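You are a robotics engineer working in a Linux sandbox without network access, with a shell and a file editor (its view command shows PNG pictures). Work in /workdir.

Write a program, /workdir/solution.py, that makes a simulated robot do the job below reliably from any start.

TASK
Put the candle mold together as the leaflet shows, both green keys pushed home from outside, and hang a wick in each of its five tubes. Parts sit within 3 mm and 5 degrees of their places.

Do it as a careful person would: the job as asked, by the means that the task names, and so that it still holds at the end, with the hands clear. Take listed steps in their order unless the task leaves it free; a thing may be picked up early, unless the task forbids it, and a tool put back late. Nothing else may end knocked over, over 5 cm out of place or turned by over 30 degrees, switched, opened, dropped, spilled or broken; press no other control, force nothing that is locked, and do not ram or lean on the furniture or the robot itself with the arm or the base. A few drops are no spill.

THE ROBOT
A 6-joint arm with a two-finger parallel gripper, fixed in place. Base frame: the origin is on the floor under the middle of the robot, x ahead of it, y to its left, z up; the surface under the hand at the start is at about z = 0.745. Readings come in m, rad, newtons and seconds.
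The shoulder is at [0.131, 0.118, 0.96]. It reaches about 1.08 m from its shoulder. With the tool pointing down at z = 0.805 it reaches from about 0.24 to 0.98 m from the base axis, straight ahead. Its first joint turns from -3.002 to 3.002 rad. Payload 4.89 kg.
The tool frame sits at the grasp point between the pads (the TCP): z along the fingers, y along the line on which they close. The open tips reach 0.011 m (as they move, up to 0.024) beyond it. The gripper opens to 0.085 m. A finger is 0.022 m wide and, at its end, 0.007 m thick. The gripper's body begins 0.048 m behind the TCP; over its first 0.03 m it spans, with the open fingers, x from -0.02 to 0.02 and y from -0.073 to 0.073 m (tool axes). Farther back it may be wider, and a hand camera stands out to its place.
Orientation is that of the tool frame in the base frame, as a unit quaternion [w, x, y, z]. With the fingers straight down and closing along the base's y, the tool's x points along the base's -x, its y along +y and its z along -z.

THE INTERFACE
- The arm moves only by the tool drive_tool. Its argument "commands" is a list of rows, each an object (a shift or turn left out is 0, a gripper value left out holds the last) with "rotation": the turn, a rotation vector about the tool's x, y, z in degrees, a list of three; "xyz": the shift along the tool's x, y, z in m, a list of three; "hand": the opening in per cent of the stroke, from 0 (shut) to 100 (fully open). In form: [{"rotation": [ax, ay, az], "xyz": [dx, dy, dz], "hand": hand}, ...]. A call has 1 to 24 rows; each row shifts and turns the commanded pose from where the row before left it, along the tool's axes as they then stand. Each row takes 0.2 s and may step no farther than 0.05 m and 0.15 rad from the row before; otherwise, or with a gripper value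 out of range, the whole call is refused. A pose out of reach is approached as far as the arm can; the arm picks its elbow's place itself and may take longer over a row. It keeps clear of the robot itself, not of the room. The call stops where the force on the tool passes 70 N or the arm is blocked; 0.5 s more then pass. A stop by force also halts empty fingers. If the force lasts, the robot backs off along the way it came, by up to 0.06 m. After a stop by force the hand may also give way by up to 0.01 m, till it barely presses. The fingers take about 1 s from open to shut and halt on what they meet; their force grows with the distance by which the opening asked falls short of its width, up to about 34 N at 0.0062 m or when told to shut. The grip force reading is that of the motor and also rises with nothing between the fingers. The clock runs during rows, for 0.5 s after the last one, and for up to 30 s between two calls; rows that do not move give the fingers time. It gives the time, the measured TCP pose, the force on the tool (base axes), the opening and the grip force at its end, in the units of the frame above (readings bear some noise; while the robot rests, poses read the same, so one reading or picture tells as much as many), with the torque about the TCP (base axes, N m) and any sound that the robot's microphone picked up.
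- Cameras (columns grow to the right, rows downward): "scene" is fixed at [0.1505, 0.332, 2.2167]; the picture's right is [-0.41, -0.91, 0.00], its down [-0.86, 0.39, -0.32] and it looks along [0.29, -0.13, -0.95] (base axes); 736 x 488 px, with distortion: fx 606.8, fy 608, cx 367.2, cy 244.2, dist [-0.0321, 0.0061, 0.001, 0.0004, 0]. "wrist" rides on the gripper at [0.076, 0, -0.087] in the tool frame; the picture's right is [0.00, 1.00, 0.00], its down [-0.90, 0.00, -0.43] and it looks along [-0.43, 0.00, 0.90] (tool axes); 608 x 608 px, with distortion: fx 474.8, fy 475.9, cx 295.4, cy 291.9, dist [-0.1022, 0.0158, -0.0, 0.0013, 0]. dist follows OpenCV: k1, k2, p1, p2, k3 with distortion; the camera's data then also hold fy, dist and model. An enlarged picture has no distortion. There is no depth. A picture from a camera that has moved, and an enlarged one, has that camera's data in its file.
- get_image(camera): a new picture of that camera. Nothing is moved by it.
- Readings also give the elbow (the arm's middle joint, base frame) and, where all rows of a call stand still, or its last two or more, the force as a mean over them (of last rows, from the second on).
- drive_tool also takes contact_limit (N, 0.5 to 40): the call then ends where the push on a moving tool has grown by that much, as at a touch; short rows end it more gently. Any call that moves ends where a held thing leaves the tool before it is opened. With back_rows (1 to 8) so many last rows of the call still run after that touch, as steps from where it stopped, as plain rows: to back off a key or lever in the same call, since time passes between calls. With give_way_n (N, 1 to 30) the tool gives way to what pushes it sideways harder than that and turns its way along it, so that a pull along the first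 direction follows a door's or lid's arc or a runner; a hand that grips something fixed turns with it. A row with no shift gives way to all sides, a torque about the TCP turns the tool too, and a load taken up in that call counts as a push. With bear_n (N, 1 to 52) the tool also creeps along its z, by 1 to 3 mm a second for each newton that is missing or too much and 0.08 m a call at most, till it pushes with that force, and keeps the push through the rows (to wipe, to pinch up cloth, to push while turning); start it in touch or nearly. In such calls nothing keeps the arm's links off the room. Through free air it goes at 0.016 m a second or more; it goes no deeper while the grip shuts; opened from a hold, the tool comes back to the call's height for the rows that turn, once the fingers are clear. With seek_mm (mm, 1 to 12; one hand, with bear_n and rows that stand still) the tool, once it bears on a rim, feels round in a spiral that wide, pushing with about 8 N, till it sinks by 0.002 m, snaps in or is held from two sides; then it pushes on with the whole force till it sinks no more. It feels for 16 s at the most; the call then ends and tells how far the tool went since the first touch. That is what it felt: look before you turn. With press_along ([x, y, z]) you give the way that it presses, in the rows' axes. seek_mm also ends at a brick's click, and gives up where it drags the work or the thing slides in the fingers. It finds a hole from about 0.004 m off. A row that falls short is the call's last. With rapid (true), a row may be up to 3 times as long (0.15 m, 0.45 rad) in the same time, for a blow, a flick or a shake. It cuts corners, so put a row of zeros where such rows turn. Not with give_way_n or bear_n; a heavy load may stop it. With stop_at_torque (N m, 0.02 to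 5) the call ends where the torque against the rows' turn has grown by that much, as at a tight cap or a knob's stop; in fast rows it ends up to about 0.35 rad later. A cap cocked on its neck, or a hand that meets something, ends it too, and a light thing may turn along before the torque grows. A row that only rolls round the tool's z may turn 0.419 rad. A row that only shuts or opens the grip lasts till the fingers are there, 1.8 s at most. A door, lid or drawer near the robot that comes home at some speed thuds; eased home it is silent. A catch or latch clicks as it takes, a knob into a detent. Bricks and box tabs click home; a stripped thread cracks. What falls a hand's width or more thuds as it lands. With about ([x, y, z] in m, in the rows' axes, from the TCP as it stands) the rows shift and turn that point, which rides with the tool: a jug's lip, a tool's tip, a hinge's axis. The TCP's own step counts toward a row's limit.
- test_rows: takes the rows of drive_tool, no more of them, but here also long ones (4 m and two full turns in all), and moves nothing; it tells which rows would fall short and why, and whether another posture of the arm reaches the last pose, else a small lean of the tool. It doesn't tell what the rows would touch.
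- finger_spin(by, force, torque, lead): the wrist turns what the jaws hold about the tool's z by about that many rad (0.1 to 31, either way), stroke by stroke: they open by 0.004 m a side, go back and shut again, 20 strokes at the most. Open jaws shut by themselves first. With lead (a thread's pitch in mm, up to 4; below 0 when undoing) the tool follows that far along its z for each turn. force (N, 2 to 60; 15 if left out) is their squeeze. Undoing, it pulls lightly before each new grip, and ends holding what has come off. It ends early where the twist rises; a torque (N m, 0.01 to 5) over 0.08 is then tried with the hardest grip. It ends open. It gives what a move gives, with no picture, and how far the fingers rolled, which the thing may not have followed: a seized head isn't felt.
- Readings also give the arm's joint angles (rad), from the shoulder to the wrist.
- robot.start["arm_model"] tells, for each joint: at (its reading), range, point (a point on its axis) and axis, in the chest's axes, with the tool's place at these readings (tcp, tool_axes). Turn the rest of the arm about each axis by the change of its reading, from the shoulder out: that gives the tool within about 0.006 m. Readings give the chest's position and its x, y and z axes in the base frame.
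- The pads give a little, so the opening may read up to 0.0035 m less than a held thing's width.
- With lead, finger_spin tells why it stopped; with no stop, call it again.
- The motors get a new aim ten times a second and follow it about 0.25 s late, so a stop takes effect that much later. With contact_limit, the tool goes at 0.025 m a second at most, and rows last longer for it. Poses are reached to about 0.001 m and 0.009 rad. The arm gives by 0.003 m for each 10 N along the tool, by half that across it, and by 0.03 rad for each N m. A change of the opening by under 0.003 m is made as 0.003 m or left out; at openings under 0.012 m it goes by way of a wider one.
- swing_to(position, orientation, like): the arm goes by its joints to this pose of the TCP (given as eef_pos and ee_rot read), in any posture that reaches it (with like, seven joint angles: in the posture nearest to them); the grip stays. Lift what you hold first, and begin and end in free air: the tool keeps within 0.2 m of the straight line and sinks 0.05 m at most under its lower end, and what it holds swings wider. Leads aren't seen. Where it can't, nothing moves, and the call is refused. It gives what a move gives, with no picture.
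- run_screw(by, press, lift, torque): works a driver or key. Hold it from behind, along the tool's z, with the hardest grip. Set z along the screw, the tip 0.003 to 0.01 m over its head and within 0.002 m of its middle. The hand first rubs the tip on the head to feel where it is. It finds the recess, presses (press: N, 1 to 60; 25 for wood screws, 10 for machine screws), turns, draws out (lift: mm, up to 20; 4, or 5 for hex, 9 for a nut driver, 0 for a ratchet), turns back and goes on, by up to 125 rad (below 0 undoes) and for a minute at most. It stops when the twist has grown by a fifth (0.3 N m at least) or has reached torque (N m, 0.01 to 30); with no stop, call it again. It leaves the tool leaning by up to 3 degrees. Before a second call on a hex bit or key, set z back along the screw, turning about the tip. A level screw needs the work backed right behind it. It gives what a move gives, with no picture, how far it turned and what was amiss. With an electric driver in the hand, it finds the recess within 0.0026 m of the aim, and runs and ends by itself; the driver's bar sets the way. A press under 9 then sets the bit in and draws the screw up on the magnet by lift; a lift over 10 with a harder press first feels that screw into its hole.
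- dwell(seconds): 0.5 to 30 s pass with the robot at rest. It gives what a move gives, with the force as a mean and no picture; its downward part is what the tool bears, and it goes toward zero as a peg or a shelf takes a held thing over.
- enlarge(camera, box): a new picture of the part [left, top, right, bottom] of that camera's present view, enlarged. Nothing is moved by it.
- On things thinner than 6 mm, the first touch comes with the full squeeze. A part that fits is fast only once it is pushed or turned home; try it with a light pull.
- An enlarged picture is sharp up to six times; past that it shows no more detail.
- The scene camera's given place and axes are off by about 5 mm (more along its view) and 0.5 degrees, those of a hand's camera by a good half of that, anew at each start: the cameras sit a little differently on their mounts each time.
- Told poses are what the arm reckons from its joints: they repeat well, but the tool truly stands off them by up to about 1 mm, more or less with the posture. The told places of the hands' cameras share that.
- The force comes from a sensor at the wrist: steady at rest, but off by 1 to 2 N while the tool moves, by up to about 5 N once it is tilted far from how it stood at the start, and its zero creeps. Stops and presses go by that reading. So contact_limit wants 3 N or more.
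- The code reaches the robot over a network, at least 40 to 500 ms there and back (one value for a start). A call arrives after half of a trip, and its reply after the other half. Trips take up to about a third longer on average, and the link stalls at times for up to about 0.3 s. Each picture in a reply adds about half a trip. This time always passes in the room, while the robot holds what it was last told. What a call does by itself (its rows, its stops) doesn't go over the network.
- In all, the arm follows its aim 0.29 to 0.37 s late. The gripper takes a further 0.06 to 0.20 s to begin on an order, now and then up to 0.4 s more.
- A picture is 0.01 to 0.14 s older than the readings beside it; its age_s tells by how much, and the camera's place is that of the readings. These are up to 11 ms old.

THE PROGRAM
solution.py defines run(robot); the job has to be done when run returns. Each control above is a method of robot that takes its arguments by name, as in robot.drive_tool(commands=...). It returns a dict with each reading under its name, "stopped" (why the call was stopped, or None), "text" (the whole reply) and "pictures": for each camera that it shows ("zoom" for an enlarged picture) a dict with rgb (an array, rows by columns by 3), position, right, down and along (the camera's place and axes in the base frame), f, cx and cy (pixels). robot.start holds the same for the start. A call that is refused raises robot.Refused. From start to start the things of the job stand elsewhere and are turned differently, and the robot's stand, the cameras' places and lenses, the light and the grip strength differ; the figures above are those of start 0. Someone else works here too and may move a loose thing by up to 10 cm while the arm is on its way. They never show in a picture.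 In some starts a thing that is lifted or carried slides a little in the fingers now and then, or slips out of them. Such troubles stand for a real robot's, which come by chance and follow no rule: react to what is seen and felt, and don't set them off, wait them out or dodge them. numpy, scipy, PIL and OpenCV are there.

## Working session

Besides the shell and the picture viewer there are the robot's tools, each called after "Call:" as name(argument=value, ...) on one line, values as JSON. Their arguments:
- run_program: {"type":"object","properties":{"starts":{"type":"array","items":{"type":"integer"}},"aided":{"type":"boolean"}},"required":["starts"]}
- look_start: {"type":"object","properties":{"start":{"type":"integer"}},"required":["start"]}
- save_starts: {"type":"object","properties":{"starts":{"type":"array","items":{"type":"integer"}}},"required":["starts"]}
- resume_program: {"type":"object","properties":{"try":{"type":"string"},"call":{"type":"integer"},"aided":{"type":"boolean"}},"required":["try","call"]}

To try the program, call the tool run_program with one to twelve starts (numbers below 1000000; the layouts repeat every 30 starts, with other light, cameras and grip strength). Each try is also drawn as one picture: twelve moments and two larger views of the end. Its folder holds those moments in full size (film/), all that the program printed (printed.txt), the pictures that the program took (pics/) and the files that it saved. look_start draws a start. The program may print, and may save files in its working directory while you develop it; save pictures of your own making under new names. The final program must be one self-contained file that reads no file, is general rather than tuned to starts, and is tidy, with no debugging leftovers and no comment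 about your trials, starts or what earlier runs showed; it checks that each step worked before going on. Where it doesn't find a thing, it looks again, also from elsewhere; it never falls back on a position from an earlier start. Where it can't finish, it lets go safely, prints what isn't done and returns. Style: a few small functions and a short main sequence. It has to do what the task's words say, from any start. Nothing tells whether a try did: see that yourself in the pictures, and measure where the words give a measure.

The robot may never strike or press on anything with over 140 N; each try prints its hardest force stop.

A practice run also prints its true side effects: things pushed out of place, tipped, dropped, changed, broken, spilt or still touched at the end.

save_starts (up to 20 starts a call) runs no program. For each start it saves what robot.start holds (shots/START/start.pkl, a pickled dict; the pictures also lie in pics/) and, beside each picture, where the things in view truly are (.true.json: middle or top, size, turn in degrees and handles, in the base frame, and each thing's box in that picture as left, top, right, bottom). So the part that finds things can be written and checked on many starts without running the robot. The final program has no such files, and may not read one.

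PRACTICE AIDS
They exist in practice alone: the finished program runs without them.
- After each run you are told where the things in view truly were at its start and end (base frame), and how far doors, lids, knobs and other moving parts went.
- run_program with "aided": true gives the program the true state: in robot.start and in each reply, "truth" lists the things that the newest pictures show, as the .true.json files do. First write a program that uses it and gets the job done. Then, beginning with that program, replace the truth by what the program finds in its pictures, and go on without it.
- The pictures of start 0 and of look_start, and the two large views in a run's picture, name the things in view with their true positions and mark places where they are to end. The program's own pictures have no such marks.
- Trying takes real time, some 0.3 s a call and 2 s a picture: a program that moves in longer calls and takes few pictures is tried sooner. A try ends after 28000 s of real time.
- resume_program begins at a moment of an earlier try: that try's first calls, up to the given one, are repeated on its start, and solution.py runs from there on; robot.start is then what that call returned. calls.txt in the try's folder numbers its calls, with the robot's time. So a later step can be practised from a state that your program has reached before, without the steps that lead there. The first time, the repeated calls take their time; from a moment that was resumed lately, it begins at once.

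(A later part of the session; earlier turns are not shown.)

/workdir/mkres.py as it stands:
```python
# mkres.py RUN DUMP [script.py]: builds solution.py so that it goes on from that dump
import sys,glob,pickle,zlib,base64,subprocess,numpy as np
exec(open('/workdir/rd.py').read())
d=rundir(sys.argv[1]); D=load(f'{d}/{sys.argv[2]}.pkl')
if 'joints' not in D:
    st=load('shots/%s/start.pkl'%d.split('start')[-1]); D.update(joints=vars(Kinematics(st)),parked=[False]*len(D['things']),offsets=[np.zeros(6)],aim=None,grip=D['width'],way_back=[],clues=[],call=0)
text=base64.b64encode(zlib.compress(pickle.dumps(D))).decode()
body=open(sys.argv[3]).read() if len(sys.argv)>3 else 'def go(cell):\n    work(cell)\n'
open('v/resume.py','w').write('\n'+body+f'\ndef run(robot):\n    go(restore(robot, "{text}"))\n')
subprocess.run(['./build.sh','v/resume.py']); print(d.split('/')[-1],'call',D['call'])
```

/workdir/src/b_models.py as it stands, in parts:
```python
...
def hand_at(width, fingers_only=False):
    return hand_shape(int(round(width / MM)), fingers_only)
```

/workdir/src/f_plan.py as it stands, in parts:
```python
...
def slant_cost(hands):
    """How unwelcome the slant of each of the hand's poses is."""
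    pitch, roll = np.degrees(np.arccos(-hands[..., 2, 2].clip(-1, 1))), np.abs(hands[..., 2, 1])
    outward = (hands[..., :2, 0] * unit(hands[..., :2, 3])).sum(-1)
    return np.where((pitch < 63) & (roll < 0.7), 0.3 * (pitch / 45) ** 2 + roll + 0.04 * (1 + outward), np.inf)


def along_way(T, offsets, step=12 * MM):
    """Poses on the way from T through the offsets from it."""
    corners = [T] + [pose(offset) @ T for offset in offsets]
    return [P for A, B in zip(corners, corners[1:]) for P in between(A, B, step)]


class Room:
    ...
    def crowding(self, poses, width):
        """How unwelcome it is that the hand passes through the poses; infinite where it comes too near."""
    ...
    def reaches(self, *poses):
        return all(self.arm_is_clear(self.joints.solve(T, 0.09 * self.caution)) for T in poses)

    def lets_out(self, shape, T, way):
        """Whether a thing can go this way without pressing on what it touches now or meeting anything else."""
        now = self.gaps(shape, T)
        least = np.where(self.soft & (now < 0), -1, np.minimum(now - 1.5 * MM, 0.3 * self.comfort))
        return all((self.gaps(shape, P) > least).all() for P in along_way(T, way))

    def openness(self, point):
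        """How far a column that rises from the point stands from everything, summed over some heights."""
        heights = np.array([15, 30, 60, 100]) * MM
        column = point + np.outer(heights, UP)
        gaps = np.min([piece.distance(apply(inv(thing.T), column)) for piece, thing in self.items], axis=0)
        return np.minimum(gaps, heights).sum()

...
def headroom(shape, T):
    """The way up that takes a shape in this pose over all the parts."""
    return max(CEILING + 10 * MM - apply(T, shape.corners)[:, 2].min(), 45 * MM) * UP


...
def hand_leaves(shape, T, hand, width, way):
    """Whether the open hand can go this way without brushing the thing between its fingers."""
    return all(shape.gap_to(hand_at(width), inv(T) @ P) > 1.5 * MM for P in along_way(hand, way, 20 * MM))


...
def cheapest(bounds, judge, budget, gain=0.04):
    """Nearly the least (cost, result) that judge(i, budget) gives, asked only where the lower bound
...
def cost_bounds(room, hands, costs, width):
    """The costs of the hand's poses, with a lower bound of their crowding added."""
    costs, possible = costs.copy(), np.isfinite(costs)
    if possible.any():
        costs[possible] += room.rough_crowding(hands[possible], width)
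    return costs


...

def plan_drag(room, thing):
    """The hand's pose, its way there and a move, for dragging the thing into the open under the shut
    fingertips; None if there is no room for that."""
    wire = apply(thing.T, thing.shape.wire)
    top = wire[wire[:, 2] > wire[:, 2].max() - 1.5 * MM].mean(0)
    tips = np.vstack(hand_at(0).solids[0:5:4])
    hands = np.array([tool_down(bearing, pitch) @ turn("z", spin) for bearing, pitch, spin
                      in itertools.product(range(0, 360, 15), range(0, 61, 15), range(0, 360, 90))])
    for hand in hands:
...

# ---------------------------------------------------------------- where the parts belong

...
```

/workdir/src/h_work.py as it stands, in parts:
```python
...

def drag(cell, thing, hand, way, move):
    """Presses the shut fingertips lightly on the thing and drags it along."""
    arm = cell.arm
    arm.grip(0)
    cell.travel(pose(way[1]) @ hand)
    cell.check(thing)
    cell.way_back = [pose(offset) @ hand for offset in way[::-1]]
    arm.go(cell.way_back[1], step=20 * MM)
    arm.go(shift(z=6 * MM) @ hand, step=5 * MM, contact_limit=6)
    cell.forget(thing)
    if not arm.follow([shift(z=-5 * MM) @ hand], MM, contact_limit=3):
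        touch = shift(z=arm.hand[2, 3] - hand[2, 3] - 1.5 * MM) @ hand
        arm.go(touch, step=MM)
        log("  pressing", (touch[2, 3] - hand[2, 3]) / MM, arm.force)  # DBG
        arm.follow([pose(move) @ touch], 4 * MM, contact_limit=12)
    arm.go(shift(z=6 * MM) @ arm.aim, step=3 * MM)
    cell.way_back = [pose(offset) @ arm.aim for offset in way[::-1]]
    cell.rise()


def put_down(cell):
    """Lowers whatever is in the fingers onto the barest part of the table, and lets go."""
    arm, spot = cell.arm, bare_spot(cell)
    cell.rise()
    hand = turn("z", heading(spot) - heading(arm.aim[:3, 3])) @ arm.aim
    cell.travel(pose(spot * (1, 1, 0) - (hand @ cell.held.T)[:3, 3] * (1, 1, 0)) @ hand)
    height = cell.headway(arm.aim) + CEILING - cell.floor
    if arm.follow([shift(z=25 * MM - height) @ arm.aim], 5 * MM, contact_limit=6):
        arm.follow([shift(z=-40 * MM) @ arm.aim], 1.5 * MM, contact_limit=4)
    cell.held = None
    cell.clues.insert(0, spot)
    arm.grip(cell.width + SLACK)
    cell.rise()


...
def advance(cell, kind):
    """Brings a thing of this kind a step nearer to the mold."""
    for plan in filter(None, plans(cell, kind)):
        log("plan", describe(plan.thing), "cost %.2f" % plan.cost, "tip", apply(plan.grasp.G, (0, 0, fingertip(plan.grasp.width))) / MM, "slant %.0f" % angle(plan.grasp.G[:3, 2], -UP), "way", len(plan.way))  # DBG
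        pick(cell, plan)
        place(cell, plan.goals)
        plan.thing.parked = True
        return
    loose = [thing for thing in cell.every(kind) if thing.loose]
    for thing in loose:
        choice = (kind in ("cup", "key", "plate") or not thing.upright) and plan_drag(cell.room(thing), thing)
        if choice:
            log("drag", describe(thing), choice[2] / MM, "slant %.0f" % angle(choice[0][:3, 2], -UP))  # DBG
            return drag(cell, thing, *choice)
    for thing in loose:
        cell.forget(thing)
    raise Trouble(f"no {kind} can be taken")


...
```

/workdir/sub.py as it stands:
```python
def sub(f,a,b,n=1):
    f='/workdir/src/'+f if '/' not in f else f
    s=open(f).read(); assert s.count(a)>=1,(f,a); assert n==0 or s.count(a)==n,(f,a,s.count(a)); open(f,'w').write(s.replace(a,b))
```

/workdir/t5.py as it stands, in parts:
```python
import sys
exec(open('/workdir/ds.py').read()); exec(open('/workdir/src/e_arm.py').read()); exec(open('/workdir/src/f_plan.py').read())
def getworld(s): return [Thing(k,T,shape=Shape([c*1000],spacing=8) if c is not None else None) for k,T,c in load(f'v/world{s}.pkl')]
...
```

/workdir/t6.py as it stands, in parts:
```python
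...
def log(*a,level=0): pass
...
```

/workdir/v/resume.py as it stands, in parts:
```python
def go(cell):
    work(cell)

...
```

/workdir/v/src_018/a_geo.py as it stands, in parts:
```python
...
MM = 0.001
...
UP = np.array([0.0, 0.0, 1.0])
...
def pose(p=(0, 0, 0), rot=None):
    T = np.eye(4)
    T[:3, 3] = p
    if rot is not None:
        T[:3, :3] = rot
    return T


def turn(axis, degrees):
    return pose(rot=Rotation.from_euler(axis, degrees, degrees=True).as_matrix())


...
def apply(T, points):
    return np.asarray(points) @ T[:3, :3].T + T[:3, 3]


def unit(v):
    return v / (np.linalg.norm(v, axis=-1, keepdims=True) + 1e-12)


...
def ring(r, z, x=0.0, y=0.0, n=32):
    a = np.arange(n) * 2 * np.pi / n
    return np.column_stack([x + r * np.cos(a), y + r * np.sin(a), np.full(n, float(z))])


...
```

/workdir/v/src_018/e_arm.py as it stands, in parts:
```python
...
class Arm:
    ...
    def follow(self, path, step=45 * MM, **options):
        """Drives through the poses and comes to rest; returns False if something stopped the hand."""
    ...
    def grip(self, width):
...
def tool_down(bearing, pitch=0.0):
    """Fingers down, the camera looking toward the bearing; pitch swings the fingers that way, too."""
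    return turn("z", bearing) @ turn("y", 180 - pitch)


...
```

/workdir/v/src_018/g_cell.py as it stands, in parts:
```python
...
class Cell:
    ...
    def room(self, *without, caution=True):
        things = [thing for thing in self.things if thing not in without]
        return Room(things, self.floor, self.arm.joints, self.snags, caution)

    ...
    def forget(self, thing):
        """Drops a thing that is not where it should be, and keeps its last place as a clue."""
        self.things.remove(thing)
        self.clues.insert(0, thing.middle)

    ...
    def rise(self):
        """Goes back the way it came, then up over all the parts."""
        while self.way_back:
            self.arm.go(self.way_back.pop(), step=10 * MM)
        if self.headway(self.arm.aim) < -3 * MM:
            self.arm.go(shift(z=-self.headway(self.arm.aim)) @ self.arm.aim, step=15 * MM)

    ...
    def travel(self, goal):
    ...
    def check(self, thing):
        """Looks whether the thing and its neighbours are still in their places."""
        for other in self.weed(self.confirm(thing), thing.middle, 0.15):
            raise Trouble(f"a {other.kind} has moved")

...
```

```bash
cd /workdir; cat src/d_parts.py; python3 mkres.py 018_start10 s253; ls runs | tail -14
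```

```text
# What each kind of thing looks like, by its redness, yellowness and lightness relative to the wood.
COLOURS = {
    "cup": lambda red, yellow, light: red > 0.7,
    "key": lambda red, yellow, light: red < -0.65,
    "cloth": lambda red, yellow, light: red < -0.55,
    "post": lambda red, yellow, light: (red > 0.15) & (red < 0.7) & (light < -0.55),
    "plate": lambda red, yellow, light: (red > 0.14) & (red < 0.6) & (yellow > 0.25) & (light > -0.95),
    "wick": lambda red, yellow, light: (abs(red) < 0.15) & (yellow + 0.4 * light > 0.25) & (yellow > 0.08),
    "mouth": lambda red, yellow, light: (red < 0.18) & (light + 0.6 * np.minimum(yellow, 0) < -0.5),
    "tube": lambda red, yellow, light: (red < 0) & (yellow < -0.12) & (light > -0.5),
    "base": lambda red, yellow, light: (red < -0.22) & (red > -0.7) & (yellow < -0.2),
    "leaflet": lambda red, yellow, light: (red < -0.1) & (yellow < -0.22) & (light > -0.1),
}
LOOKALIKES = {"key": ("cloth", "leaflet"), "wick": ("cloth",), "tube": ("base", "leaflet", "tube"), "post": ("plate",),
              "leaflet": ("base",)}
LOG = []  # DBG
# The ways in which each kind may rest: turns about its x axis, and about its y axis.
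RESTS = {"cup": ((0, 40, 90, 180), ()), "key": ((0, 45, 90, 180, 270, 315), (25, -25, -90)), "post": ((0, 90, 180), (90,)),
         "wick": ((0, 95), (100,)), "tube": ((88.5,), ())}
RANDOM = np.random.default_rng(0)


@functools.lru_cache(maxsize=None)
def coloured_points(kind, count=70):
    """Points of the shape that show the kind's colour from any side."""
    shape = SHAPES[kind]
    if kind == "mouth":
        return np.vstack([ring(4, 106, n=6), ring(9.5, 106, n=12)]) * MM
    if kind == "leaflet":
        sheet = itertools.product([0], np.linspace(-200, 200, 11), np.linspace(0, 290, 7))
        return apply(turn("y", 30), list(sheet)) * MM
    if kind == "tube":
        return np.vstack([ring(3, z, n=3) for z in range(6, 106, 5)]) * MM
    solids = {"wick": shape.solids[:1], "post": shape.solids[::2]}.get(kind, shape.solids)
    corners = np.vstack(solids)
    points = RANDOM.uniform(corners.min(0), corners.max(0), (4000, 3))
    depth = -shape.distance(points)
    if kind == "plate":
        depth[np.abs(points[:, 1]) < 15 * MM] = 0
    return points[depth > 0.5 * MM][:count]


def evidence(view, kind, known=()):
    """An image: 1 where the kind's colour shows, -1 where it does not, 0 where known things may interfere."""
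    explained, tall = list(view.blinds), []
    for thing in known:
        if thing.looks == kind or thing.kind in LOOKALIKES.get(kind, ()):
            explained.append((SHAPES.get(thing.looks, thing.shape), thing.T))
        elif thing.kind in ("post", "tube", "tube tray", "wick tray") and kind not in ("mouth", "wick"):
            tall.append((SHAPES["rack"] if thing.kind.endswith("tray") else thing.shape, thing.T))
    image = np.where(COLOURS[kind](*view.hue), 1, np.where(view.silhouette(tall), -0.2, -1)).astype(np.float32)
    image[cv2.dilate(view.silhouette(explained).astype(np.uint8), np.ones((3, 3))) > 0] = 0
    if kind == "mouth":
        racks = view.silhouette((SHAPES["rack"], thing.T @ shift(z=z)) for thing in known
                                for z in (0, 12 * MM) if thing.kind == "tube tray")
        image[view.silhouette(bodies(thing for thing in known if thing.kind == "leaflet")) & ~racks] = 0
    if kind == "key":
        _, labels, stats, middles = cv2.connectedComponentsWithStats((COLOURS[kind](*view.hue)).astype(np.uint8))
        widths = np.sqrt(stats[:, cv2.CC_STAT_AREA]) * view.pixel_size(view.on_level(middles, TABLE))
        image[(widths > 45 * MM)[labels] & (labels > 0)] = 0
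    if kind in ("cloth", "leaflet"):
        image = cv2.morphologyEx(image, cv2.MORPH_CLOSE, np.ones((41, 41)))
    image[[0, -1]] = image[:, [0, -1]] = 0
    return image


def vote(views, images, points):
    """The sum of all views' evidence at the points (any array of at least two points in rows)."""
    flat = points.reshape(-1, points.shape[-2], 3).astype(np.float32)
    return sum(sample(image, view.project(flat)) for view, image in zip(views, images)).reshape(points.shape[:-1])


def climb(views, images, kind, seed, rest=np.eye(4), tumble=0.0):
    """Poses near the seed, each improved by trial till its points lie on the colour; the best first."""
    points = coloured_points(kind)
    middle, size = points.mean(0), np.linalg.norm(points - points.mean(0), axis=1).max()
    rot = np.array([turn("z", yaw) @ rest for yaw in RANDOM.uniform(0, 30) + np.arange(0, 360, 30)])[:, :3, :3]
    place = np.tile(seed, (len(rot), 1))
    for spread in (0.4, 0.3, 0.2, 0.15, 0.1, 0.1, 0.07, 0.05, 0.03, 0.03):
        noise = RANDOM.normal(0, spread, (len(rot), 16, 6)) * (size, size, size, tumble, tumble, 0.7)
        noise[:, 0] = 0
        rots = Rotation.from_rotvec(noise[..., 3:].reshape(-1, 3)).as_matrix().reshape(-1, 16, 3, 3) @ rot[:, None]
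        places = place[:, None] + noise[..., :3]
        clouds = (points - middle) @ rots.swapaxes(-1, -2) + places[:, :, None]
        sunk = (TABLE - clouds[..., 2].min(-1)).clip(0)
        places[..., 2] += sunk
        clouds[..., 2] += sunk[..., None]
        leaning = np.linalg.norm(rots[..., 2, :] - rest[2, :3], axis=-1)
        scores = vote(views, images, clouds).mean(-1) / len(views) - 0.3 * leaning
        order = np.argsort(-scores.max(1))
        pick = order, scores.argmax(1)[order]
        rot, place = rots[pick], places[pick]
    return [(score, pose(p - r @ middle, r)) for score, p, r in zip(scores[pick], place, rot)]


class Thing:
    """Something on the table. A part of the mold that is in its place has that slot's number;
    a key that sits in its post may still stand proud of it."""

    def __init__(self, kind, T, shape=None):
        self.kind, self.T = kind, T
        self.shape = shape or SHAPES[kind]
        self.slot, self.parked = None, False
        self.proud, self.pushes = None, 0

    @property
    def loose(self):
        return self.kind in HOLDS and self.slot is None

    @property
    def middle(self):
        return apply(self.T, self.shape.middle)

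    @property
    def upright(self):
        return angle(self.T[:3, 2], UP) < 8

    @property
    def looks(self):
        """The colour and shape to know it by: a standing tube mirrors the wood and shows only its mouth."""
        return "mouth" if self.kind == "tube" and self.upright else self.kind

    @property
    def comfort(self):
        """The gap that the hand likes to keep: wide for what tips over or is known only roughly."""
        tippy = self.kind in ("tube", "post") and self.upright and self.slot is None
        steady = self.kind in ("base", "plate") or self.slot is not None
        return (25 if self.kind == "leaflet" else 16 if tippy else 3 if steady else 6) * MM

    def overlaps(self, other):
        points = apply(inv(other.T) @ self.T, coloured_points(self.looks))
        return other.kind not in ("base", "plate", "cloth") and (other.shape.distance(points) < 0.5 * MM).mean() > 0.3


def bodies(things):
    return [(thing.shape, thing.T) for thing in things]


def alike(kind, A, B):
    """Whether two poses of this kind of thing are nearly the same, symmetry aside."""
    axes = {"key": (0, 2), "post": (0, 2), "wick": (0, 2), "plate": (0, 2)}.get(kind, (2,))
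    cosines = [A[:3, i] @ B[:3, i] if i == 2 or kind == "key" else abs(A[:3, i] @ B[:3, i]) for i in axes]
    middle = SHAPES[kind].middle
    return min(cosines) > 0.92 and np.linalg.norm(apply(A, middle) - apply(B, middle)) < 6 * MM


def colour_share(views, kind, T, others=()):
    """The share of the thing's visible points that show its colour."""
    points = apply(T, coloured_points(kind))
    shown = [COLOURS[kind](*view.hue[:, *view.project(points[view.sees(points, others)]).round().astype(int).T[::-1]])
             for view in views]
    return np.concatenate(shown).sum() / (sum(map(len, shown)) + 2)


def flipped(kind, T):
    middle = pose(SHAPES[kind].middle)
    return T @ middle @ turn("x", 180) @ inv(middle)


def cup_end_fits(view, T, others):
    """1 if the end that a cup turns to the camera looks as it should (hollow or flat), -1 if not, 0 if none shows."""
    facing = unit(view.eye - apply(T, SHAPES["cup"].middle)) @ T[:3, 2]
    points = apply(T, np.vstack([ring(r, 16 * (facing > 0), n=12) for r in (3, 5.5, 8, 9)]) * MM)
    if abs(facing) < 0.5 or not view.sees(points, others).all():
        return 0
    light = np.log(sample(view.rgb[..., 0].astype(np.float32), view.project(points)[None]) + 6)
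    return np.sign(facing * (np.ptp(np.percentile(light, (12, 88))) - 0.15))


def rests(kind):
    return [turn(axis, a) for axis, angles in zip("xy", RESTS.get(kind, ((0,), ()))) for a in angles]


def levelled(kind, T):
    """The nearest pose in which the thing rests flat on one of its faces, or None if it is far from all."""
    up = T[2, :3]
    faces = [sign * axis for axis in np.eye(3) for sign in (1, -1)]
    if kind in ("cup", "tube", "mouth"):
        faces = [UP, -UP, unit(unit(up * (1, 1, 0)) + (0.025 * UP if kind == "tube" else 0))]
    face = max(faces, key=lambda f: f @ up)
    if angle(face, up) > 16:
        return None
    spin = unit(np.cross(face, up)) * np.radians(angle(face, up))
    middle = pose(SHAPES[kind].middle)
    return T @ middle @ twist([0, 0, 0, *spin]) @ inv(middle)


Fit = collections.namedtuple("Fit", "merit score T level")


def polish(views, kind, T, reaches, others, level):
    """Refines a pose, held level or free, and rates it: merit ranks rival poses, a score over 1 is a sure find."""
    shape = SHAPES[kind]
    T = refine(views, shape, T, reaches, LEVEL if level else FREE, others)
    sunk = max(0.0, TABLE - 2 * MM - apply(T, shape.corners)[:, 2].min())
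    colour = colour_share(views, kind, T, others) - 40 * sunk
    hits = edge_hits(views, shape, T, others=others)
    merit = (hits - 0.3).sum().clip(0) * colour * (1 if not level else 1.35 if kind == "cup" else 1.12)
    return Fit(merit, hits.sum() / (len(hits) + 8) + 0.5 * colour, T, level)


def settle(views, kind, T, others, reaches=(4, 3, 2, 1.5, 1)):
    """The better of the free and the level fit that start from this pose."""
    fits = [] if kind == "mouth" else [polish(views, kind, T, reaches, others, False)]
    flat = levelled(kind, fits[0].T if fits else T)
    if flat is not None:
        fits.append(polish(views, kind, flat, reaches, others, True))
    return max(fits, key=lambda f: f.merit)


def fit(views, images, kind, seed, others):
    """The pose of a thing of this kind at the seed that suits the pictures best."""
    shape, fits = SHAPES[kind], []
    reach = np.array([1, 0.7, 0.5]) * (8 if kind in ("plate", "post", "tube") else 4)
    for tumble in (0, 0.6, 0.6):
        trials = [trial for rest in rests(kind) for trial in climb(views, images, kind, seed, rest, tumble)]
        top, starts = max(score for score, _ in trials), []
        for score, T in sorted(trials, key=lambda trial: -trial[0]):
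            if score > top - 0.25 and len(starts) < 16 and not any(alike(kind, T, other) for other in starts):
                starts.append(T)
        rough = [polish(views, kind, T, reach, others, not tumble) for T in starts]
        starts = [f.T for f in sorted(rough, key=lambda f: -f.merit)[:4]]
        if kind in ("plate", "post", "tube"):
            length = np.eye(3)[np.ptp(shape.corners, axis=0).argmax()]
            starts += [starts[0] @ pose(slide * MM * length) for slide in (-16, -8, 8, 16)]
        if kind in ("post", "tube", "cup"):
            starts.append(flipped(kind, starts[0]))
        fits += [settle(views, kind, T, others) for T in starts]
        best = max(fits, key=lambda f: f.merit)
        if best.score > 1.15 and best.level or best.score < 0.65 or kind == "mouth":
            break
        seed = apply(best.T, coloured_points(kind).mean(0))
    return best


def lattice(centre, radius, low, high, cell=6):
    """Points that fill the room round the centre, between two heights (mm) over the table."""
    ticks = np.arange(-radius, radius, cell * MM)
    heights = TABLE + np.arange(low, high, cell) * MM
    z, x, y = np.meshgrid(heights, centre[0] + ticks, centre[1] + ticks, indexing="ij")
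    return np.stack([x, y, z], -1).astype(np.float32)


def find_cloth(views, centre, radius):
    """A green heap much larger than a key, as a convex thing, if there is one."""
    grid = lattice(centre, radius, 3, 70)
    images = [evidence(view, "cloth") for view in views]
    green = sum(vote([view], [image], grid) > 0.5 for view, image in zip(views, images))
    labels, count = ndimage.label((green >= 2) & (vote(views, images, grid) > green - 0.5))
    sizes = np.bincount(labels.ravel(), minlength=2)[1:]
    if sizes.max() < 400:
        return []
    points = grid[labels == sizes.argmax() + 1]
    directions = np.vstack([ring(1, z, n=12) for z in (-2, 0, 0.7, 2.5)])
    corners = points[(points @ directions.T).argmax(0)]
    return [Thing("cloth", pose(points.mean(0)), shape=Shape([(corners - points.mean(0)) / MM], spacing=8))]


def find_leaflet(views, tray, known):
    """The leaflet on its stand behind the trays, near enough to keep the hand off it, if it is there."""
    images = [np.minimum(image, 3 * image) for image in (evidence(view, "leaflet", known) for view in views)]
    sheet, before = coloured_points("leaflet"), np.linspace((-0.02, -0.2, 0), (-0.02, 0.2, 0), 11)
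    places = itertools.product(np.arange(0.03, 0.3, 0.015), np.arange(-0.6, 0.05, 0.02), range(-20, 21, 5))
    poses = np.array([tray @ shift(x, y, TABLE - BOARD) @ turn("z", yaw) for x, y, yaw in places])
    votes = vote(views, images, np.vstack([sheet, before]) @ poses[:, :3, :3].swapaxes(1, 2) + poses[:, None, :3, 3])
    T = poses[(votes[:, :len(sheet)].sum(1) - 3 * votes[:, len(sheet):].sum(1)).argmax()]
    T = refine(views, SHAPES["leaflet"], T, (20, 12, 6, 3), FLAT)
    return [Thing("leaflet", T)] if colour_share(views, "leaflet", T) > 0.4 else []


def detect(views, kind, centre, radius, known, count):
    """Up to `count` things of the kind round the centre that are not among the known things."""
    grid = lattice(centre, radius, *{"mouth": (102, 126, 4), "tube": (6, 42)}.get(kind, (6, 130)))
    pixels = [view.project(grid.reshape(-1, grid.shape[2], 3)) for view in views]
    found, tried = [], np.zeros(grid.shape[:3], bool)
    for thing in known:
        if thing.kind in ("leaflet", "cloth"):
            distance = thing.shape.distance(apply(inv(thing.T), grid.reshape(-1, 3))).reshape(tried.shape)
            tried |= distance < (50 if thing.kind == "leaflet" and kind == "mouth" else 4) * MM
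    for _ in range(count + 6):
        things = known + found
        images = [evidence(view, kind, things) for view in views]
        votes = sum(map(sample, images, pixels)).reshape(tried.shape)
        if kind == "mouth":
            votes = ndimage.uniform_filter(votes, (1, 5, 5)) - ndimage.uniform_filter(votes, (1, 11, 11))
        else:
            votes = ndimage.uniform_filter(votes, {"key": 2, "wick": 2, "post": 4}.get(kind, 3))
        votes[tried] = 0
        if len(found) == count or votes.max() < (0.6 if kind == "wick" else 1.1):
            break
        seed = grid.reshape(-1, 3)[votes.argmax()].astype(float)
        near = np.argsort([view.pixel_size(seed) + (not view.sees(seed[None])[0]) for view in views])[:5]
        _, score, T, _ = fit([views[i] for i in near], [images[i] for i in near], kind, seed, bodies(things))
        tried |= np.linalg.norm(grid - seed, axis=-1) < 20 * MM
        LOG.append((kind, seed, votes.max(), score, T))  # DBG
        if kind == "cup" and sum(cup_end_fits(view, T, bodies(things)) for view in views) < 0:
            T = flipped(kind, T)
        thing = Thing("tube" if kind == "mouth" else kind, T)
        if kind in ("cup", "tube") and not thing.upright:
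            thing.T = frame(T[:3, 3], T[:3, 2], UP + (1e-3, 0, 0))
        if score > (0.85 if kind == "mouth" else 1.0) and not any(thing.overlaps(other) for other in things):
            found.append(thing)
    return found
018_start10 call 253
017_start7
017_start8
018_start10
018_start11
018_start12
018_start13
018_start18
018_start19
018_start20
018_start25
018_start27
018_start28
018_start5
018_start8
```

Call:
resume_program(try="018_start10", call=253)

```text
start 10: the program ran to its end; ended at 1759 s after 419 calls; force stops 0; side effects: none; picture: runs/019_start10/film.png
truly, at the start (base frame, m): soapstone mold base middle [0.684, 0.137, 0.754], turned 138.0 degrees; rubber tip cup middle [0.656, 0.543, 0.765], turned -18.0 degrees; tin candle tube middle [0.77, 0.42, 0.814], turned -96.0 degrees; waxed wick middle [0.769, -0.055, 0.82], turned 5.0 degrees; rubber tip cup middle [0.583, 0.472, 0.765], turned 87.0 degrees; tin candle tube middle [0.704, 0.368, 0.81], turned 123.0 degrees; waxed wick middle [0.773, -0.105, 0.82], turned 5.0 degrees; rubber tip cup middle [0.512, 0.541, 0.753], turned 27.0 degrees; tin candle tube middle [0.72, 0.549, 0.81], turned -75.0 degrees; waxed wick middle [0.778, -0.155, 0.82], turned 5.0 degrees; rubber tip cup middle [0.627, 0.46, 0.765], turned -62.0 degrees; tin candle tube middle [0.625, 0.372, 0.81], turned -149.0 degrees; waxed wick middle [0.782, -0.205, 0.82], turned 5.0 degrees; rubber tip cup middle [0.719, 0.427, 0.765], turned 146.0 degrees; tin candle tube middle [0.77, 0.37, 0.814], turned -90.0 degrees; waxed wick middle [0.786, -0.254, 0.82], turned 5.0 degrees
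truly, at the end (base frame, m): soapstone mold base middle [0.684, 0.137, 0.754], turned 138.0 degrees; rubber tip cup middle [0.711, 0.112, 0.763], turned -48.0 degrees; tin candle tube middle [0.711, 0.112, 0.812], turned -170.0 degrees; waxed wick middle [0.71, 0.112, 0.83], turned 48.0 degrees; rubber tip cup middle [0.658, 0.161, 0.763], turned 28.0 degrees; tin candle tube middle [0.685, 0.136, 0.812], turned 85.0 degrees; waxed wick middle [0.658, 0.161, 0.83], turned 48.0 degrees; rubber tip cup middle [0.738, 0.088, 0.763], turned -32.0 degrees; tin candle tube middle [0.739, 0.088, 0.812], turned -101.0 degrees; waxed wick middle [0.63, 0.185, 0.83], turned 48.0 degrees; rubber tip cup middle [0.685, 0.137, 0.763], turned -120.0 degrees; tin candle tube middle [0.631, 0.185, 0.812], turned 176.0 degrees; waxed wick middle [0.738, 0.088, 0.83], turned 48.0 degrees; rubber tip cup middle [0.631, 0.185, 0.763], turned -174.0 degrees; tin candle tube middle [0.659, 0.16, 0.812], turned -125.0 degrees; waxed wick middle [0.684, 0.137, 0.83], turned 48.0 degrees
Setback: the hand was stopped: stopped in row 12: the held thing left the tool; the commanded pose is now the measured one.
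Setback: the hand was stopped: stopped in row 12: the held thing left the tool; the commanded pose is now the measured one.
The mold is together and all five wicks hang in it.
```

```bash
cd /workdir; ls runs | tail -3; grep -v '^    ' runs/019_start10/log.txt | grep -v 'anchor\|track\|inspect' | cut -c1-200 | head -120
```

```text
018_start5
018_start8
019_start10
search [0.7 0.  0.8] {'key': 1} [718s #257]
  found key [746, 5, 752] tilt 90 slot None [738s #265]
  tactic 1 1 0.5 False [738s #265]
  tactic 1 1 0.9 False [739s #265]
  tactic 1 12 1.2 False [758s #265]
  tactic 1 1 3 False [758s #265]
  tactic 1 12 3 False [759s #265]
  tactic 1 27 1.6 False [777s #265]
  tactic 1 27 3 False [781s #265]
  tactic 1 39 5 True [783s #265]
  tactic 1 192 5 False [789s #265]
drag key [746, 5, 752] tilt 90 slot None [-80.   0.   0.] slant 30 [791s #265]
  pressing -1.5056265857720241 [-1.2 -0.2  4.3] [837s #272]
search [0.7 0.  0.8] {'key': 1} [856s #276]
  doubt wick 0.95 [883s #284]
  found key [745, 5, 752] tilt 90 slot None [884s #284]
  tactic 1 1 0.5 False [884s #284]
  tactic 1 1 0.9 False [885s #284]
  tactic 1 12 1.2 False [904s #284]
  tactic 1 1 3 False [905s #284]
  tactic 1 12 3 False [905s #284]
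  tactic 1 27 1.6 False [927s #284]
  tactic 1 27 3 False [931s #284]
  tactic 1 39 5 True [933s #284]
  tactic 1 192 5 False [939s #284]
drag key [745, 5, 752] tilt 90 slot None [-80.   0.   0.] slant 30 [942s #284]
  pressing -1.5070460707193867 [ 0.8 -0.4  4.9] [991s #291]
search [0.7 0.  0.8] {'key': 1} [1006s #295]
  found key [742, 6, 752] tilt 90 slot None [1034s #303]
  tactic 1 1 0.5 False [1034s #303]
  tactic 1 1 0.9 False [1034s #303]
  tactic 1 12 1.2 False [1053s #303]
  tactic 1 1 3 False [1053s #303]
  tactic 1 12 3 False [1054s #303]
  tactic 1 27 1.6 False [1072s #303]
  tactic 1 27 3 False [1075s #303]
  tactic 1 39 5 True [1078s #303]
  tactic 1 192 5 False [1082s #303]
drag key [742, 6, 752] tilt 90 slot None [-80.   0.   0.] slant 30 [1085s #303]
  pressing -1.6097273557973413 [1.2 1.2 2.8] [1142s #310]
search [0.7 0.  0.8] {'key': 1} [1161s #314]
  doubt wick 0.92 [1185s #322]
  found key [742, 7, 752] tilt 90 slot None [1186s #322]
  tactic 1 1 0.5 False [1186s #322]
  tactic 1 1 0.9 False [1186s #322]
  tactic 1 12 1.2 False [1204s #322]
  tactic 1 1 3 False [1205s #322]
  tactic 1 12 3 False [1205s #322]
  tactic 1 27 1.6 False [1222s #322]
  tactic 1 27 3 False [1226s #322]
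  tactic 1 39 5 True [1228s #322]
  tactic 1 192 5 False [1232s #322]
drag key [742, 7, 752] tilt 90 slot None [-80.   0.   0.] slant 30 [1235s #322]
  pressing -1.552891461389816 [-0.8  1.7  4.4] [1286s #329]
search [0.7 0.  0.8] {'key': 1} [1302s #333]
  found key [740, 8, 752] tilt 90 slot None [1326s #341]
  tactic 1 1 0.5 False [1326s #341]
  tactic 1 1 0.9 False [1326s #341]
  tactic 1 12 1.2 False [1344s #341]
  tactic 1 1 3 False [1345s #341]
  tactic 1 12 3 False [1345s #341]
  tactic 1 27 1.6 False [1364s #341]
  tactic 1 27 3 False [1368s #341]
  tactic 1 39 5 True [1370s #341]
  tactic 1 192 5 False [1375s #341]
drag key [740, 8, 752] tilt 90 slot None [-80.   0.   0.] slant 30 [1378s #341]
  pressing -1.349971069685929 [0.6 0.8 3.5] [1431s #348]
search [0.7 0.  0.8] {'key': 1} [1446s #352]
  found key [736, 9, 752] tilt 90 slot None [1468s #360]
  tactic 1 1 0.5 False [1468s #360]
  tactic 1 1 0.9 False [1468s #360]
  tactic 1 12 1.2 False [1486s #360]
  tactic 1 1 3 False [1486s #360]
  tactic 1 12 3 False [1487s #360]
  tactic 1 27 1.6 False [1505s #360]
  tactic 1 27 3 False [1508s #360]
  tactic 1 39 5 True [1511s #360]
plan key [736, 9, 752] tilt 90 slot None cost 1.59 tip [-11.5  -0.6  10. ] slant 90 way 1 [1513s #360]
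  gripped 19.9 of 20.0, off 0.3 0.1
  held key [ 0.2 -0.4  0.2] [-0.   0.3 -0. ] score 1.37
  held key [0.7 0.7 1.5] [-0.  9. -0.] score 1.30
  held key [ 0.  -1.3  0. ] [ 0.  -0.1 -0. ] score 1.26
  home: short by 0.1 F [ 0.   0.6 -0.3] stopped
  set down key [452, 111, 752] tilt 90 slot None [146.3 182.  -11. ] 0.9 deg [1589s #378]
  tactic 1 1 0.5 False [1591s #379]
  tactic 1 1 0.9 False [1591s #379]
  tactic 1 12 1.2 False [1607s #379]
  tactic 1 1 3 False [1607s #379]
  tactic 1 12 3 False [1609s #379]
plan key [452, 111, 752] tilt 90 slot None cost 1.39 tip [-6.2 -3.5 11. ] slant 45 way 1 [1610s #379]
  gripped 13.3 of 12.4, off 0.1 0.2
  held key [-0.2  0.7  1. ] [-0. -0. -0.] score 1.14
TROUBLE the hand was stopped: stopped in row 12: the held thing left the tool; the commanded pose is now the measured one [1662s #389]
search [ 0.5 -0.1  0.8] {'key': 1} [1662s #389]
  found key [456, -276, 752] tilt 90 slot None [1686s #397]
  tactic 1 1 0.5 False [1686s #397]
  tactic 1 1 0.9 False [1686s #397]
  tactic 1 12 1.2 False [1704s #397]
  tactic 1 1 3 False [1704s #397]
  tactic 1 12 3 False [1705s #397]
plan key [456, -276, 752] tilt 90 slot None cost 1.37 tip [-6.2  3.5 11. ] slant 45 way 1 [1706s #397]
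  gripped 12.9 of 12.4, off 0.7 0.4
  held key [0.1 0.5 0. ] [0.  0.2 0. ] score 1.36
  held key [0.2 0.3 0.1] [-0.   0.5 -0. ] score 1.37
  held key [0.2 0.3 0. ] [ 0.   0.7 -0. ] score 1.39
  home: short by 0.1 F [2.3 3.2 2.6] stopped
  set down key [456, 109, 755] tilt 0 slot None [154.9 173.7 -18. ] 0.0 deg [1774s #415]
  tactic 1 1 0.5 False [1777s #416]
plan key [456, 109, 755] tilt 0 slot None cost 0.32 tip [-13.7   0.    3.5] slant 0 way 1 [1778s #416]
  gripped 14.0 of 14.0, off 0.5 0.1
  held key [-0.1  0.7  0. ] [ 0.   0.3 -0. ] score 1.35
  held key [0.1 0.7 0.2] [-0.   0.4  0. ] score 1.25
  held key [-0.2  0.7 -0. ] [0.  0.3 0. ] score 1.24
  touch 0.3
  home: short by -2.4 F [-0.6  2.1 -0.3] 
  set down key [603, 210, 863] tilt 0 slot None [114.    0.2  90. ] 0.2 deg [1834s #436]
  pushed to 2.1 F [ 0.9  1.2 -0.3]  [1848s #442]
  pushed to 2.5 F [-0.4  1.8 -0.7]  [1871s #451]
  tactic 5 72 0.5 False [1884s #457]
plan tube [625, 372, 810] tilt 0 slot None cost 0.07 tip [ 0.  0. 97.] slant 0 way 1 [1886s #457]
```

View /workdir/runs/019_start10/film.png

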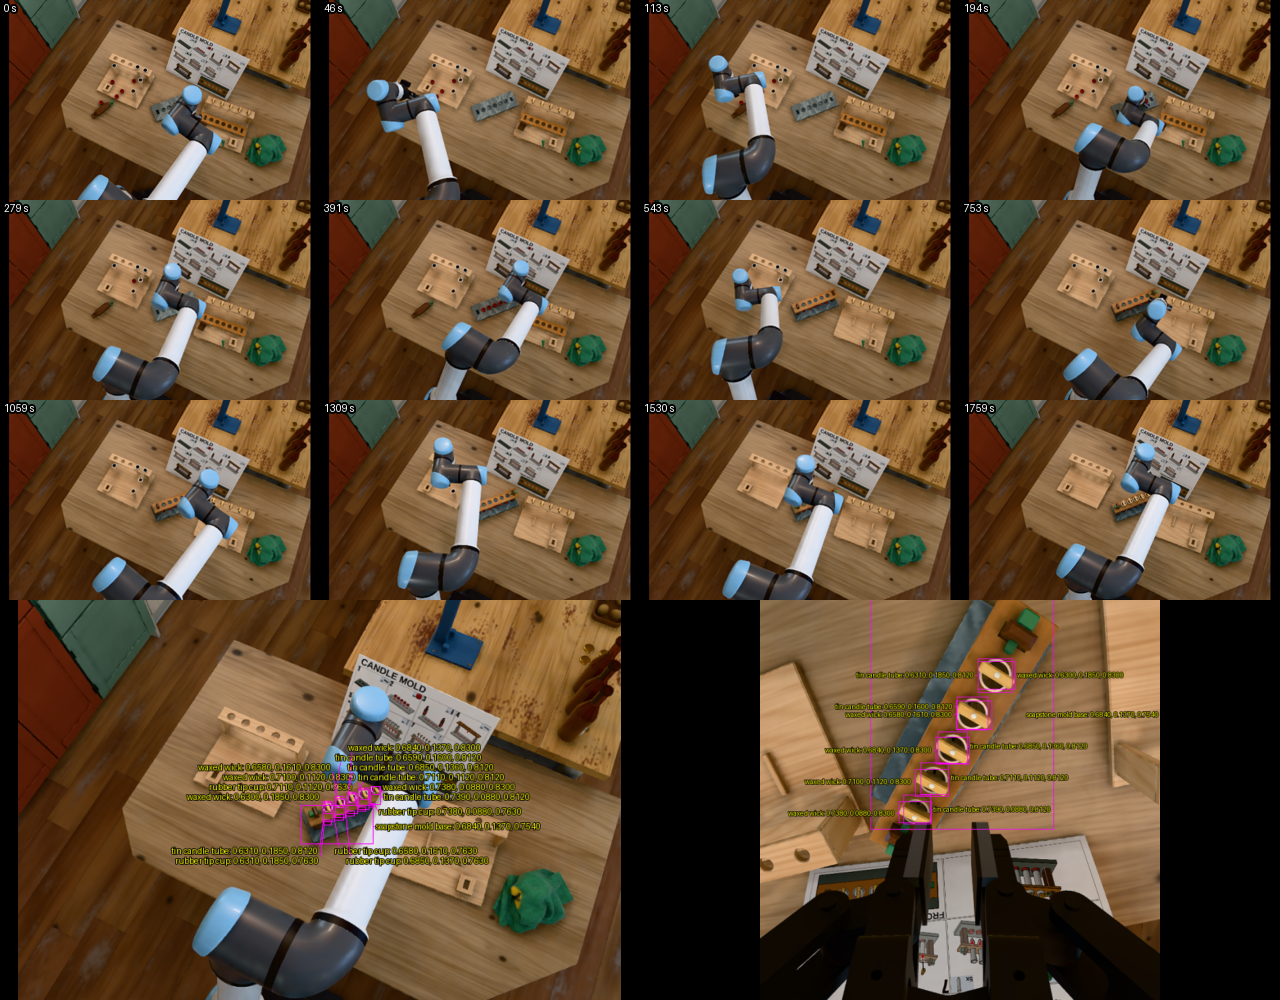

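```bash
cd /workdir; cat t6.py; cat sub.py; cat t9.py; ls v | head -80
```

```text
# virtual run: plans all moves on a saved world (dataset start number, or RUN:DUMP) with ideal execution
exec(open('/workdir/rd.py').read())
import types
def world(arg):
    cell=Cell.__new__(Cell)
    if ':' in arg:
        r,n=arg.split(':'); D=state(r,n); W=D['W']; J=Kinematics.__new__(Kinematics); vars(J).update(D['joints'])
        for t,p in zip(W,D['parked']): t.parked=p
    else:
        W=[Thing(k,T,Shape([c*1000],spacing=8) if c is not None else None) for k,T,c in load(f'v/world{arg}.pkl')]; J=Kinematics(load(f'shots/{arg}/start.pkl'))
    cell.snags=[]; cell.clues=[]; cell.things,cell.held,cell.arm=W,None,types.SimpleNamespace(joints=J); cell.base=cell.every('base')[0]; cell.floor=cell.base.T[2,3]-18*MM
    return cell
def save(cell,f):
    pickle.dump(dict(things=[(t.kind,t.T,t.shape.solids[0] if t.kind=='cloth' else None,t.slot) for t in cell.things],parked=[t.parked for t in cell.things],joints=vars(cell.arm.joints)),open(f,'wb'))
def log(*a,level=0): pass
def vstep(cell,kind):
    """one ideal step; returns a note or None"""
    t0=time.time(); p=next(filter(None,plans(cell,kind)),None)
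    if p is None:
        for t in cell.every(kind):
            c=t.loose and (kind in ("cup","key","plate") or not t.upright) and plan_drag(cell.room(t),t)
            if c:
                t.T=pose(c[2])@t.T
                low=apply(t.T,t.shape.corners)[:,2].min()
                if cell.room(t).gaps(t.shape,t.T).min()>4*MM: t.T=shift(z=cell.floor-low)@t.T
                return 'DRAG %s %s s%.0f (%.0fs)'%(kind,np.round(c[2][:2]/MM),angle(c[0][:3,2],-UP),time.time()-t0)
        return None
    t=p.thing; c,g=best_goal(cell.room(t),p.goals,p.grasp.G,p.grasp.width,6)
    hand=t.T@p.pinch
    note='%s%s%s %.1f'%(t.kind,'' if t.upright else '~','' if g.slot is not None else '>rack' if g.anchor else '>stand' if g.T[2,2]>0.9 else '>lie',p.cost)
    if angle(hand[:3,2],-UP)>20: note+=' s%.0f'%angle(hand[:3,2],-UP)
    if len(p.way)>1: note+=' w%d'%len(p.way)
    if time.time()-t0>10: note+=' (%.0fs)'%(time.time()-t0)
    t.T=shift(z=-g.drop)@g.T; t.parked=True; cell.claim(t)
    if len(p.goals)==192:
        up=t.T[2,:3]; rs=[np.eye(4)]*(t.kind in('cup','key'))+[turn(*r) for r in LYING[t.kind]]; r=max(rs,key=lambda r:r[2,:3]@up)
        note+=' TOPPLE(%.0f off)'%angle(r[2,:3],up); t.T=table_goals(cell,t.kind,[r])[3].T; t.T=shift(*(g.T-t.T)[:2,3])@t.T
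    return note
if __name__=='__main__':
  for arg in sys.argv[1:]:
    cell=world(arg); t00=time.time(); out=[]
    for _ in range(int(os.environ.get('N',45))):
        kind=next((k for k in SLOTS if cell.open_slots(k)),None)
        if kind is None: break
        note=vstep(cell,kind); out.append(note or 'FAIL')
        if not note: save(cell,'v/fail_%s.pkl'%arg.replace(':','_')); break
    print(arg,'%.0fs:'%(time.time()-t00),', '.join(out),flush=True)
def sub(f,a,b,n=1):
    f='/workdir/src/'+f if '/' not in f else f
    s=open(f).read(); assert s.count(a)>=1,(f,a); assert n==0 or s.count(a)==n,(f,a,s.count(a)); open(f,'w').write(s.replace(a,b))
# Monte Carlo: drop a part of the current kind at a random resting place near obstacles; can it be planned home?
exec(open('/workdir/t6.py').read().split("if __name__")[0])
seed=int(sys.argv[1]); rng=np.random.default_rng(seed); kinds=sys.argv[2].split(',')
dumps=[f for f in glob.glob('runs/016_*/s*.pkl') if 'start22' not in f]
REST={'cup':[('x',0),('x',90),('x',180)],'key':[('x',0),('x',90),('x',-90),('y',-90)],'post':[('y',90),('x',90)],'tube':[('y',88.5)],'wick':[('x',92),('x',-92)],'plate':[('x',0),('x',180)]}
t00=time.time(); n=0
while time.time()-t00<float(sys.argv[3]):
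    f=dumps[rng.integers(len(dumps))]; arg=f.split('/')[1]+':'+f.split('/')[2][:-4]; cell=world(arg)
    kind=next((k for k in SLOTS if cell.open_slots(k)),None)
    loose=[t for t in cell.every(kind) if t.loose]
    if kind not in kinds or not loose or any(cell.missing(k) for k in SLOTS) or rng.random()>1/len(SLOTS[kind]): continue
    t=loose[0]; home=t.middle
    for o in loose[1:]: cell.things.remove(o)
    room=cell.room(t)
    for _ in range(500):
        rest=turn('z',rng.uniform(0,360))@turn(*REST[kind][rng.integers(len(REST[kind]))]); u=rng.random()
        p=home*u+cell.base.middle*(1-u)+rng.normal(0,0.09,3); c=apply(rest,t.shape.corners)
        if p[0]<0.4: continue
        for z in (0,0.012,0.018):
            t.T=pose([*(p[:2]-c.mean(0)[:2]),cell.floor+z-c[:,2].min()])@rest
            if room.gaps(t.shape,shift(z=0.001)@t.T).min()>0: break
        else: continue
        under=[(piece.distance(apply(inv(o.T),np.array([[*t.middle[:2],cell.floor+z-0.002]])))[0]) for piece,o in room.items]
        if z==0 or min(under)<-0.001:
            lf=cell.every('leaflet')
            if lf and apply(inv(lf[0].T),t.middle)[0]>-0.005 and abs(apply(inv(lf[0].T),t.middle)[1])<0.22: continue
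            g=room.gaps(t.shape,shift(z=0.001)@t.T)[:-1]
            if ((g>0.0015)&(g<0.02)).any(): break
    t.parked=False; n+=1; name='mc_%d_%d'%(seed,n); save(cell,'v/%s.pkl'%name); out=[]; t0=time.time(); start=describe(t)
    for step in range(6):
        try: p=choose(cell,kind)
        except Trouble: out.append('FAIL'); break
        o=p.thing; c,g=best_goal(cell.room(o),p.goals,p.grasp.G,p.grasp.width,6)
        out.append('%s%s %.1f'%('' if o is t else o.kind,'home' if g.slot is not None else 'rack' if g.anchor else 'stand' if g.T[2,2]>0.9 else 'lie',p.cost))
        o.T=shift(z=-g.drop)@g.T; o.parked=True; cell.claim(o)
        if t.slot is not None: break
    else: out.append('LOOP')
    if t.slot is not None: os.remove('v/%s.pkl'%name)
    print(name,start[:-10],out,'%.0fs'%(time.time()-t0),flush=True)
C0.npy
a.png
b.png
c.png
fail_0.pkl
fail_017_start5_trouble1.pkl
fail_1.pkl
fail_12.pkl
fail_19.pkl
fail_v_mc_2_10.pkl
fail_v_mc_2_20.pkl
fail_v_mc_2_22.pkl
fail_v_mc_2_24.pkl
fail_v_mc_2_27.pkl
fail_v_mc_2_28.pkl
fail_v_mc_2_30.pkl
fail_v_mc_2_36.pkl
fail_v_mc_2_38.pkl
fail_v_mc_2_7.pkl
hollow.pkl
k10.pkl
k13.pkl
m1.png
m2.png
mc_1_26.pkl
mc_2_1.pkl
mc_2_10.pkl
mc_2_11.pkl
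mc_2_12.pkl
mc_2_15.pkl
mc_2_18.pkl
mc_2_20.pkl
mc_2_21.pkl
mc_2_22.pkl
mc_2_23.pkl
mc_2_24.pkl
mc_2_25.pkl
mc_2_27.pkl
mc_2_28.pkl
mc_2_30.pkl
mc_2_34.pkl
mc_2_36.pkl
mc_2_37.pkl
mc_2_38.pkl
mc_2_39.pkl
mc_2_4.pkl
mc_2_40.pkl
mc_2_6.pkl
mc_2_7.pkl
mc_2_8.pkl
mounts.pkl
o1.txt
o2.txt
prof
prof1
prof2
resume.py
src_016
src_017
src_018
t6.txt
trays.pkl
w0.png
w1.png
w11.png
w12.png
w13.png
w19.png
w2.png
w20.png
w25.png
w27.png
w28.png
w3.png
w4.png
w5.png
w8.png
world0.pkl
world1.pkl
world11.pkl
```

```bash
cd /workdir; export OMP_NUM_THREADS=1 OPENBLAS_NUM_THREADS=1; cp -r src v/src_019
python3 - <<'E'
import re
from sub import sub
s=open('src/f_plan.py').read()
a=s.index('def plan_drag'); b=s.index('# ---------------------------------------------------------------- where the parts belong')
new='''def behind(thing, hand, ahead):
    """The hand's pose, turned as given, with the shut fingertips low behind the thing and ready to push it ahead."""
    wire, fingers = apply(thing.T, thing.shape.wire), apply(hand, hand_at(0).wire)
    heights = fingers[:, 2] - fingers[:, 2].min()
    hand = pose(thing.middle * (1, 1, 0) + (wire[:, 2].min() + 3.5 * MM) * UP - fingers[heights < MM].mean(0)) @ hand
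    front = apply(hand, hand_at(0).wire)[heights < np.ptp(wire[:, 2])] @ ahead
    return pose(((wire @ ahead).min() - front.max() - 4 * MM) * ahead) @ hand


def plan_push(room, thing):
    """The hand's pose, its way there and a move, for pushing the thing into the open; None if there is no room for that."""
    turns = [tool_down(bearing, pitch) @ turn("z", spin) for bearing, pitch, spin
             in itertools.product(range(0, 360, 15), range(0, 61, 15), range(0, 360, 90))]
    place, lift = thing.middle, headroom(thing.shape, thing.T)
    moves = [move for far in (0.025, 0.05, 0.08) for move in ring(far, 0, n=24)
             if room.openness(place + move) > room.openness(place) and room.lets_out(thing.shape, thing.T, [move])]
    for move in sorted(moves, key=lambda move: -room.openness(place + move))[:24]:
        hands = np.array([behind(thing, hand, unit(move)) for hand in turns])
        slants = slant_cost(hands)

        def judge(i, budget):
            back = -0.08 * hands[i, :3, 2]
            ends = [hands[i], pose(move) @ hands[i]]
            for way in ([lift], [back, back * (1, 1, 0) + lift]):
                poses = [hands[i], *along_way(hands[i], [move]), *along_way(ends[0], way), *along_way(ends[1], way)]
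                if (hand_leaves(thing.shape, thing.T, hands[i], 0, way) and room.crowding(poses, 0) < budget
                        and room.reaches(*ends, *(pose(way[-1]) @ end for end in ends))):
                    return slants[i] + room.crowding(poses, 0), (hands[i], way, move)
            return np.inf, None

        _, choice = cheapest(cost_bounds(room, pose(move) @ hands, cost_bounds(room, hands, slants, 0), 0), judge, 4)
        if choice:
            return choice
    return None


'''
open('src/f_plan.py','w').write(s[:a]+new+s[b:])
s=open('src/h_work.py').read()
a=s.index('def drag('); b=s.index('def put_down')
new='''def push(cell, thing, hand, way, move):
    """Lowers the shut fingertips behind the thing and pushes it along."""
    arm = cell.arm
    *low, top = way
    arm.grip(0)
    cell.travel(pose(top) @ hand)
    cell.check(thing)
    cell.forget(thing)
    cell.way_back = [pose(offset) @ hand for offset in way[::-1]]
    arm.go(pose(low[-1] if low else 35 * MM * UP) @ hand, step=20 * MM)
    arm.go(hand, step=5 * MM, contact_limit=6)
    arm.follow([pose(move) @ hand], 4 * MM, contact_limit=6)
    end = pose(-4 * MM * unit(move)) @ arm.aim
    cell.way_back = [*(pose(offset) @ end for offset in way[::-1]), end]
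    cell.rise()


'''
open('src/h_work.py','w').write(s[:a]+new+s[b:])
sub('h_work.py','plan_drag','plan_push'); sub('h_work.py','return drag(','return push('); sub('h_work.py','log("drag"','log("push"')
sub('/workdir/t6.py','plan_drag','plan_push'); sub('/workdir/t6.py',"'DRAG","'PUSH")
E
./build.sh; time N=5 python3 t6.py v:k10 v:k13
```

```text
v:k10 58s: FAIL
v:k13 38s: key~>lie 1.1 s45 (33s) TOPPLE(60 off), key 0.4, tube 0.1, tube 0.2, tube 0.1
real	1m36.301s
user	1m35.347s
sys	0m0.404s
```

```bash
cd /workdir; export OMP_NUM_THREADS=1 OPENBLAS_NUM_THREADS=1; cat top.py | head -30; python3 top.py v:k10
```

```text
# top.py RUN:DUMP ... -> v/a.png : plan view round the loose things of the next kind
exec(open('/workdir/t6.py').read().split("if __name__")[0])
COL={'cup':(0,0,255),'key':(0,160,0),'post':(20,60,110),'tube':(160,160,160),'wick':(0,220,220),'plate':(0,130,220),'cloth':(0,100,0),'leaflet':(255,200,200),'base':(120,90,90)}
def topview(cell,centre,extra=(),k=1400,n=480):
    im=np.full((n,n,3),255,np.uint8); polys=[]
    for shape,T,kind in [(t.shape,t.T,t.kind) for t in cell.things]+list(extra):
        for s in shape.solids:
            P=apply(T,s); uv=np.c_[n/2-(P[:,1]-centre[1])*k,n/2-(P[:,0]-centre[0])*k]
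            polys.append((P[:,2].max(),cv2.convexHull(uv.round().astype(np.int32)),kind))
    for z,h,kind in sorted(polys,key=lambda p:p[0]):
        o=im.copy(); cv2.fillConvexPoly(o,h,COL.get(kind,(170,200,230) if kind!='hand' else (60,60,60))); im=cv2.addWeighted(im,0.5 if kind!='hand' else 0.85,o,0.5 if kind!='hand' else 0.15,0); cv2.polylines(im,[h],True,(0,0,0),1)
    return im
if __name__=='__main__':
    ims=[]
    for arg in sys.argv[1:]:
        cell=world(arg); kind=next(k for k in SLOTS if cell.open_slots(k))
        for t in cell.every(kind):
            if t.loose:
                print(arg,describe(t),show(t.T),'zmin %.1f'%((apply(t.T,t.shape.corners)[:,2].min()-cell.floor)/MM))
                im=topview(cell,t.middle); cv2.putText(im,arg,(3,14),0,0.5,(0,0,0),1); ims.append(im)
    cv2.imwrite('/workdir/v/a.png',tile(ims,3))
v:k10 key [747, 5, 752] tilt 90 slot None [741.8  -4.7 751.8] rpy [-90.    0.   -0.1] zmin 0.0
```

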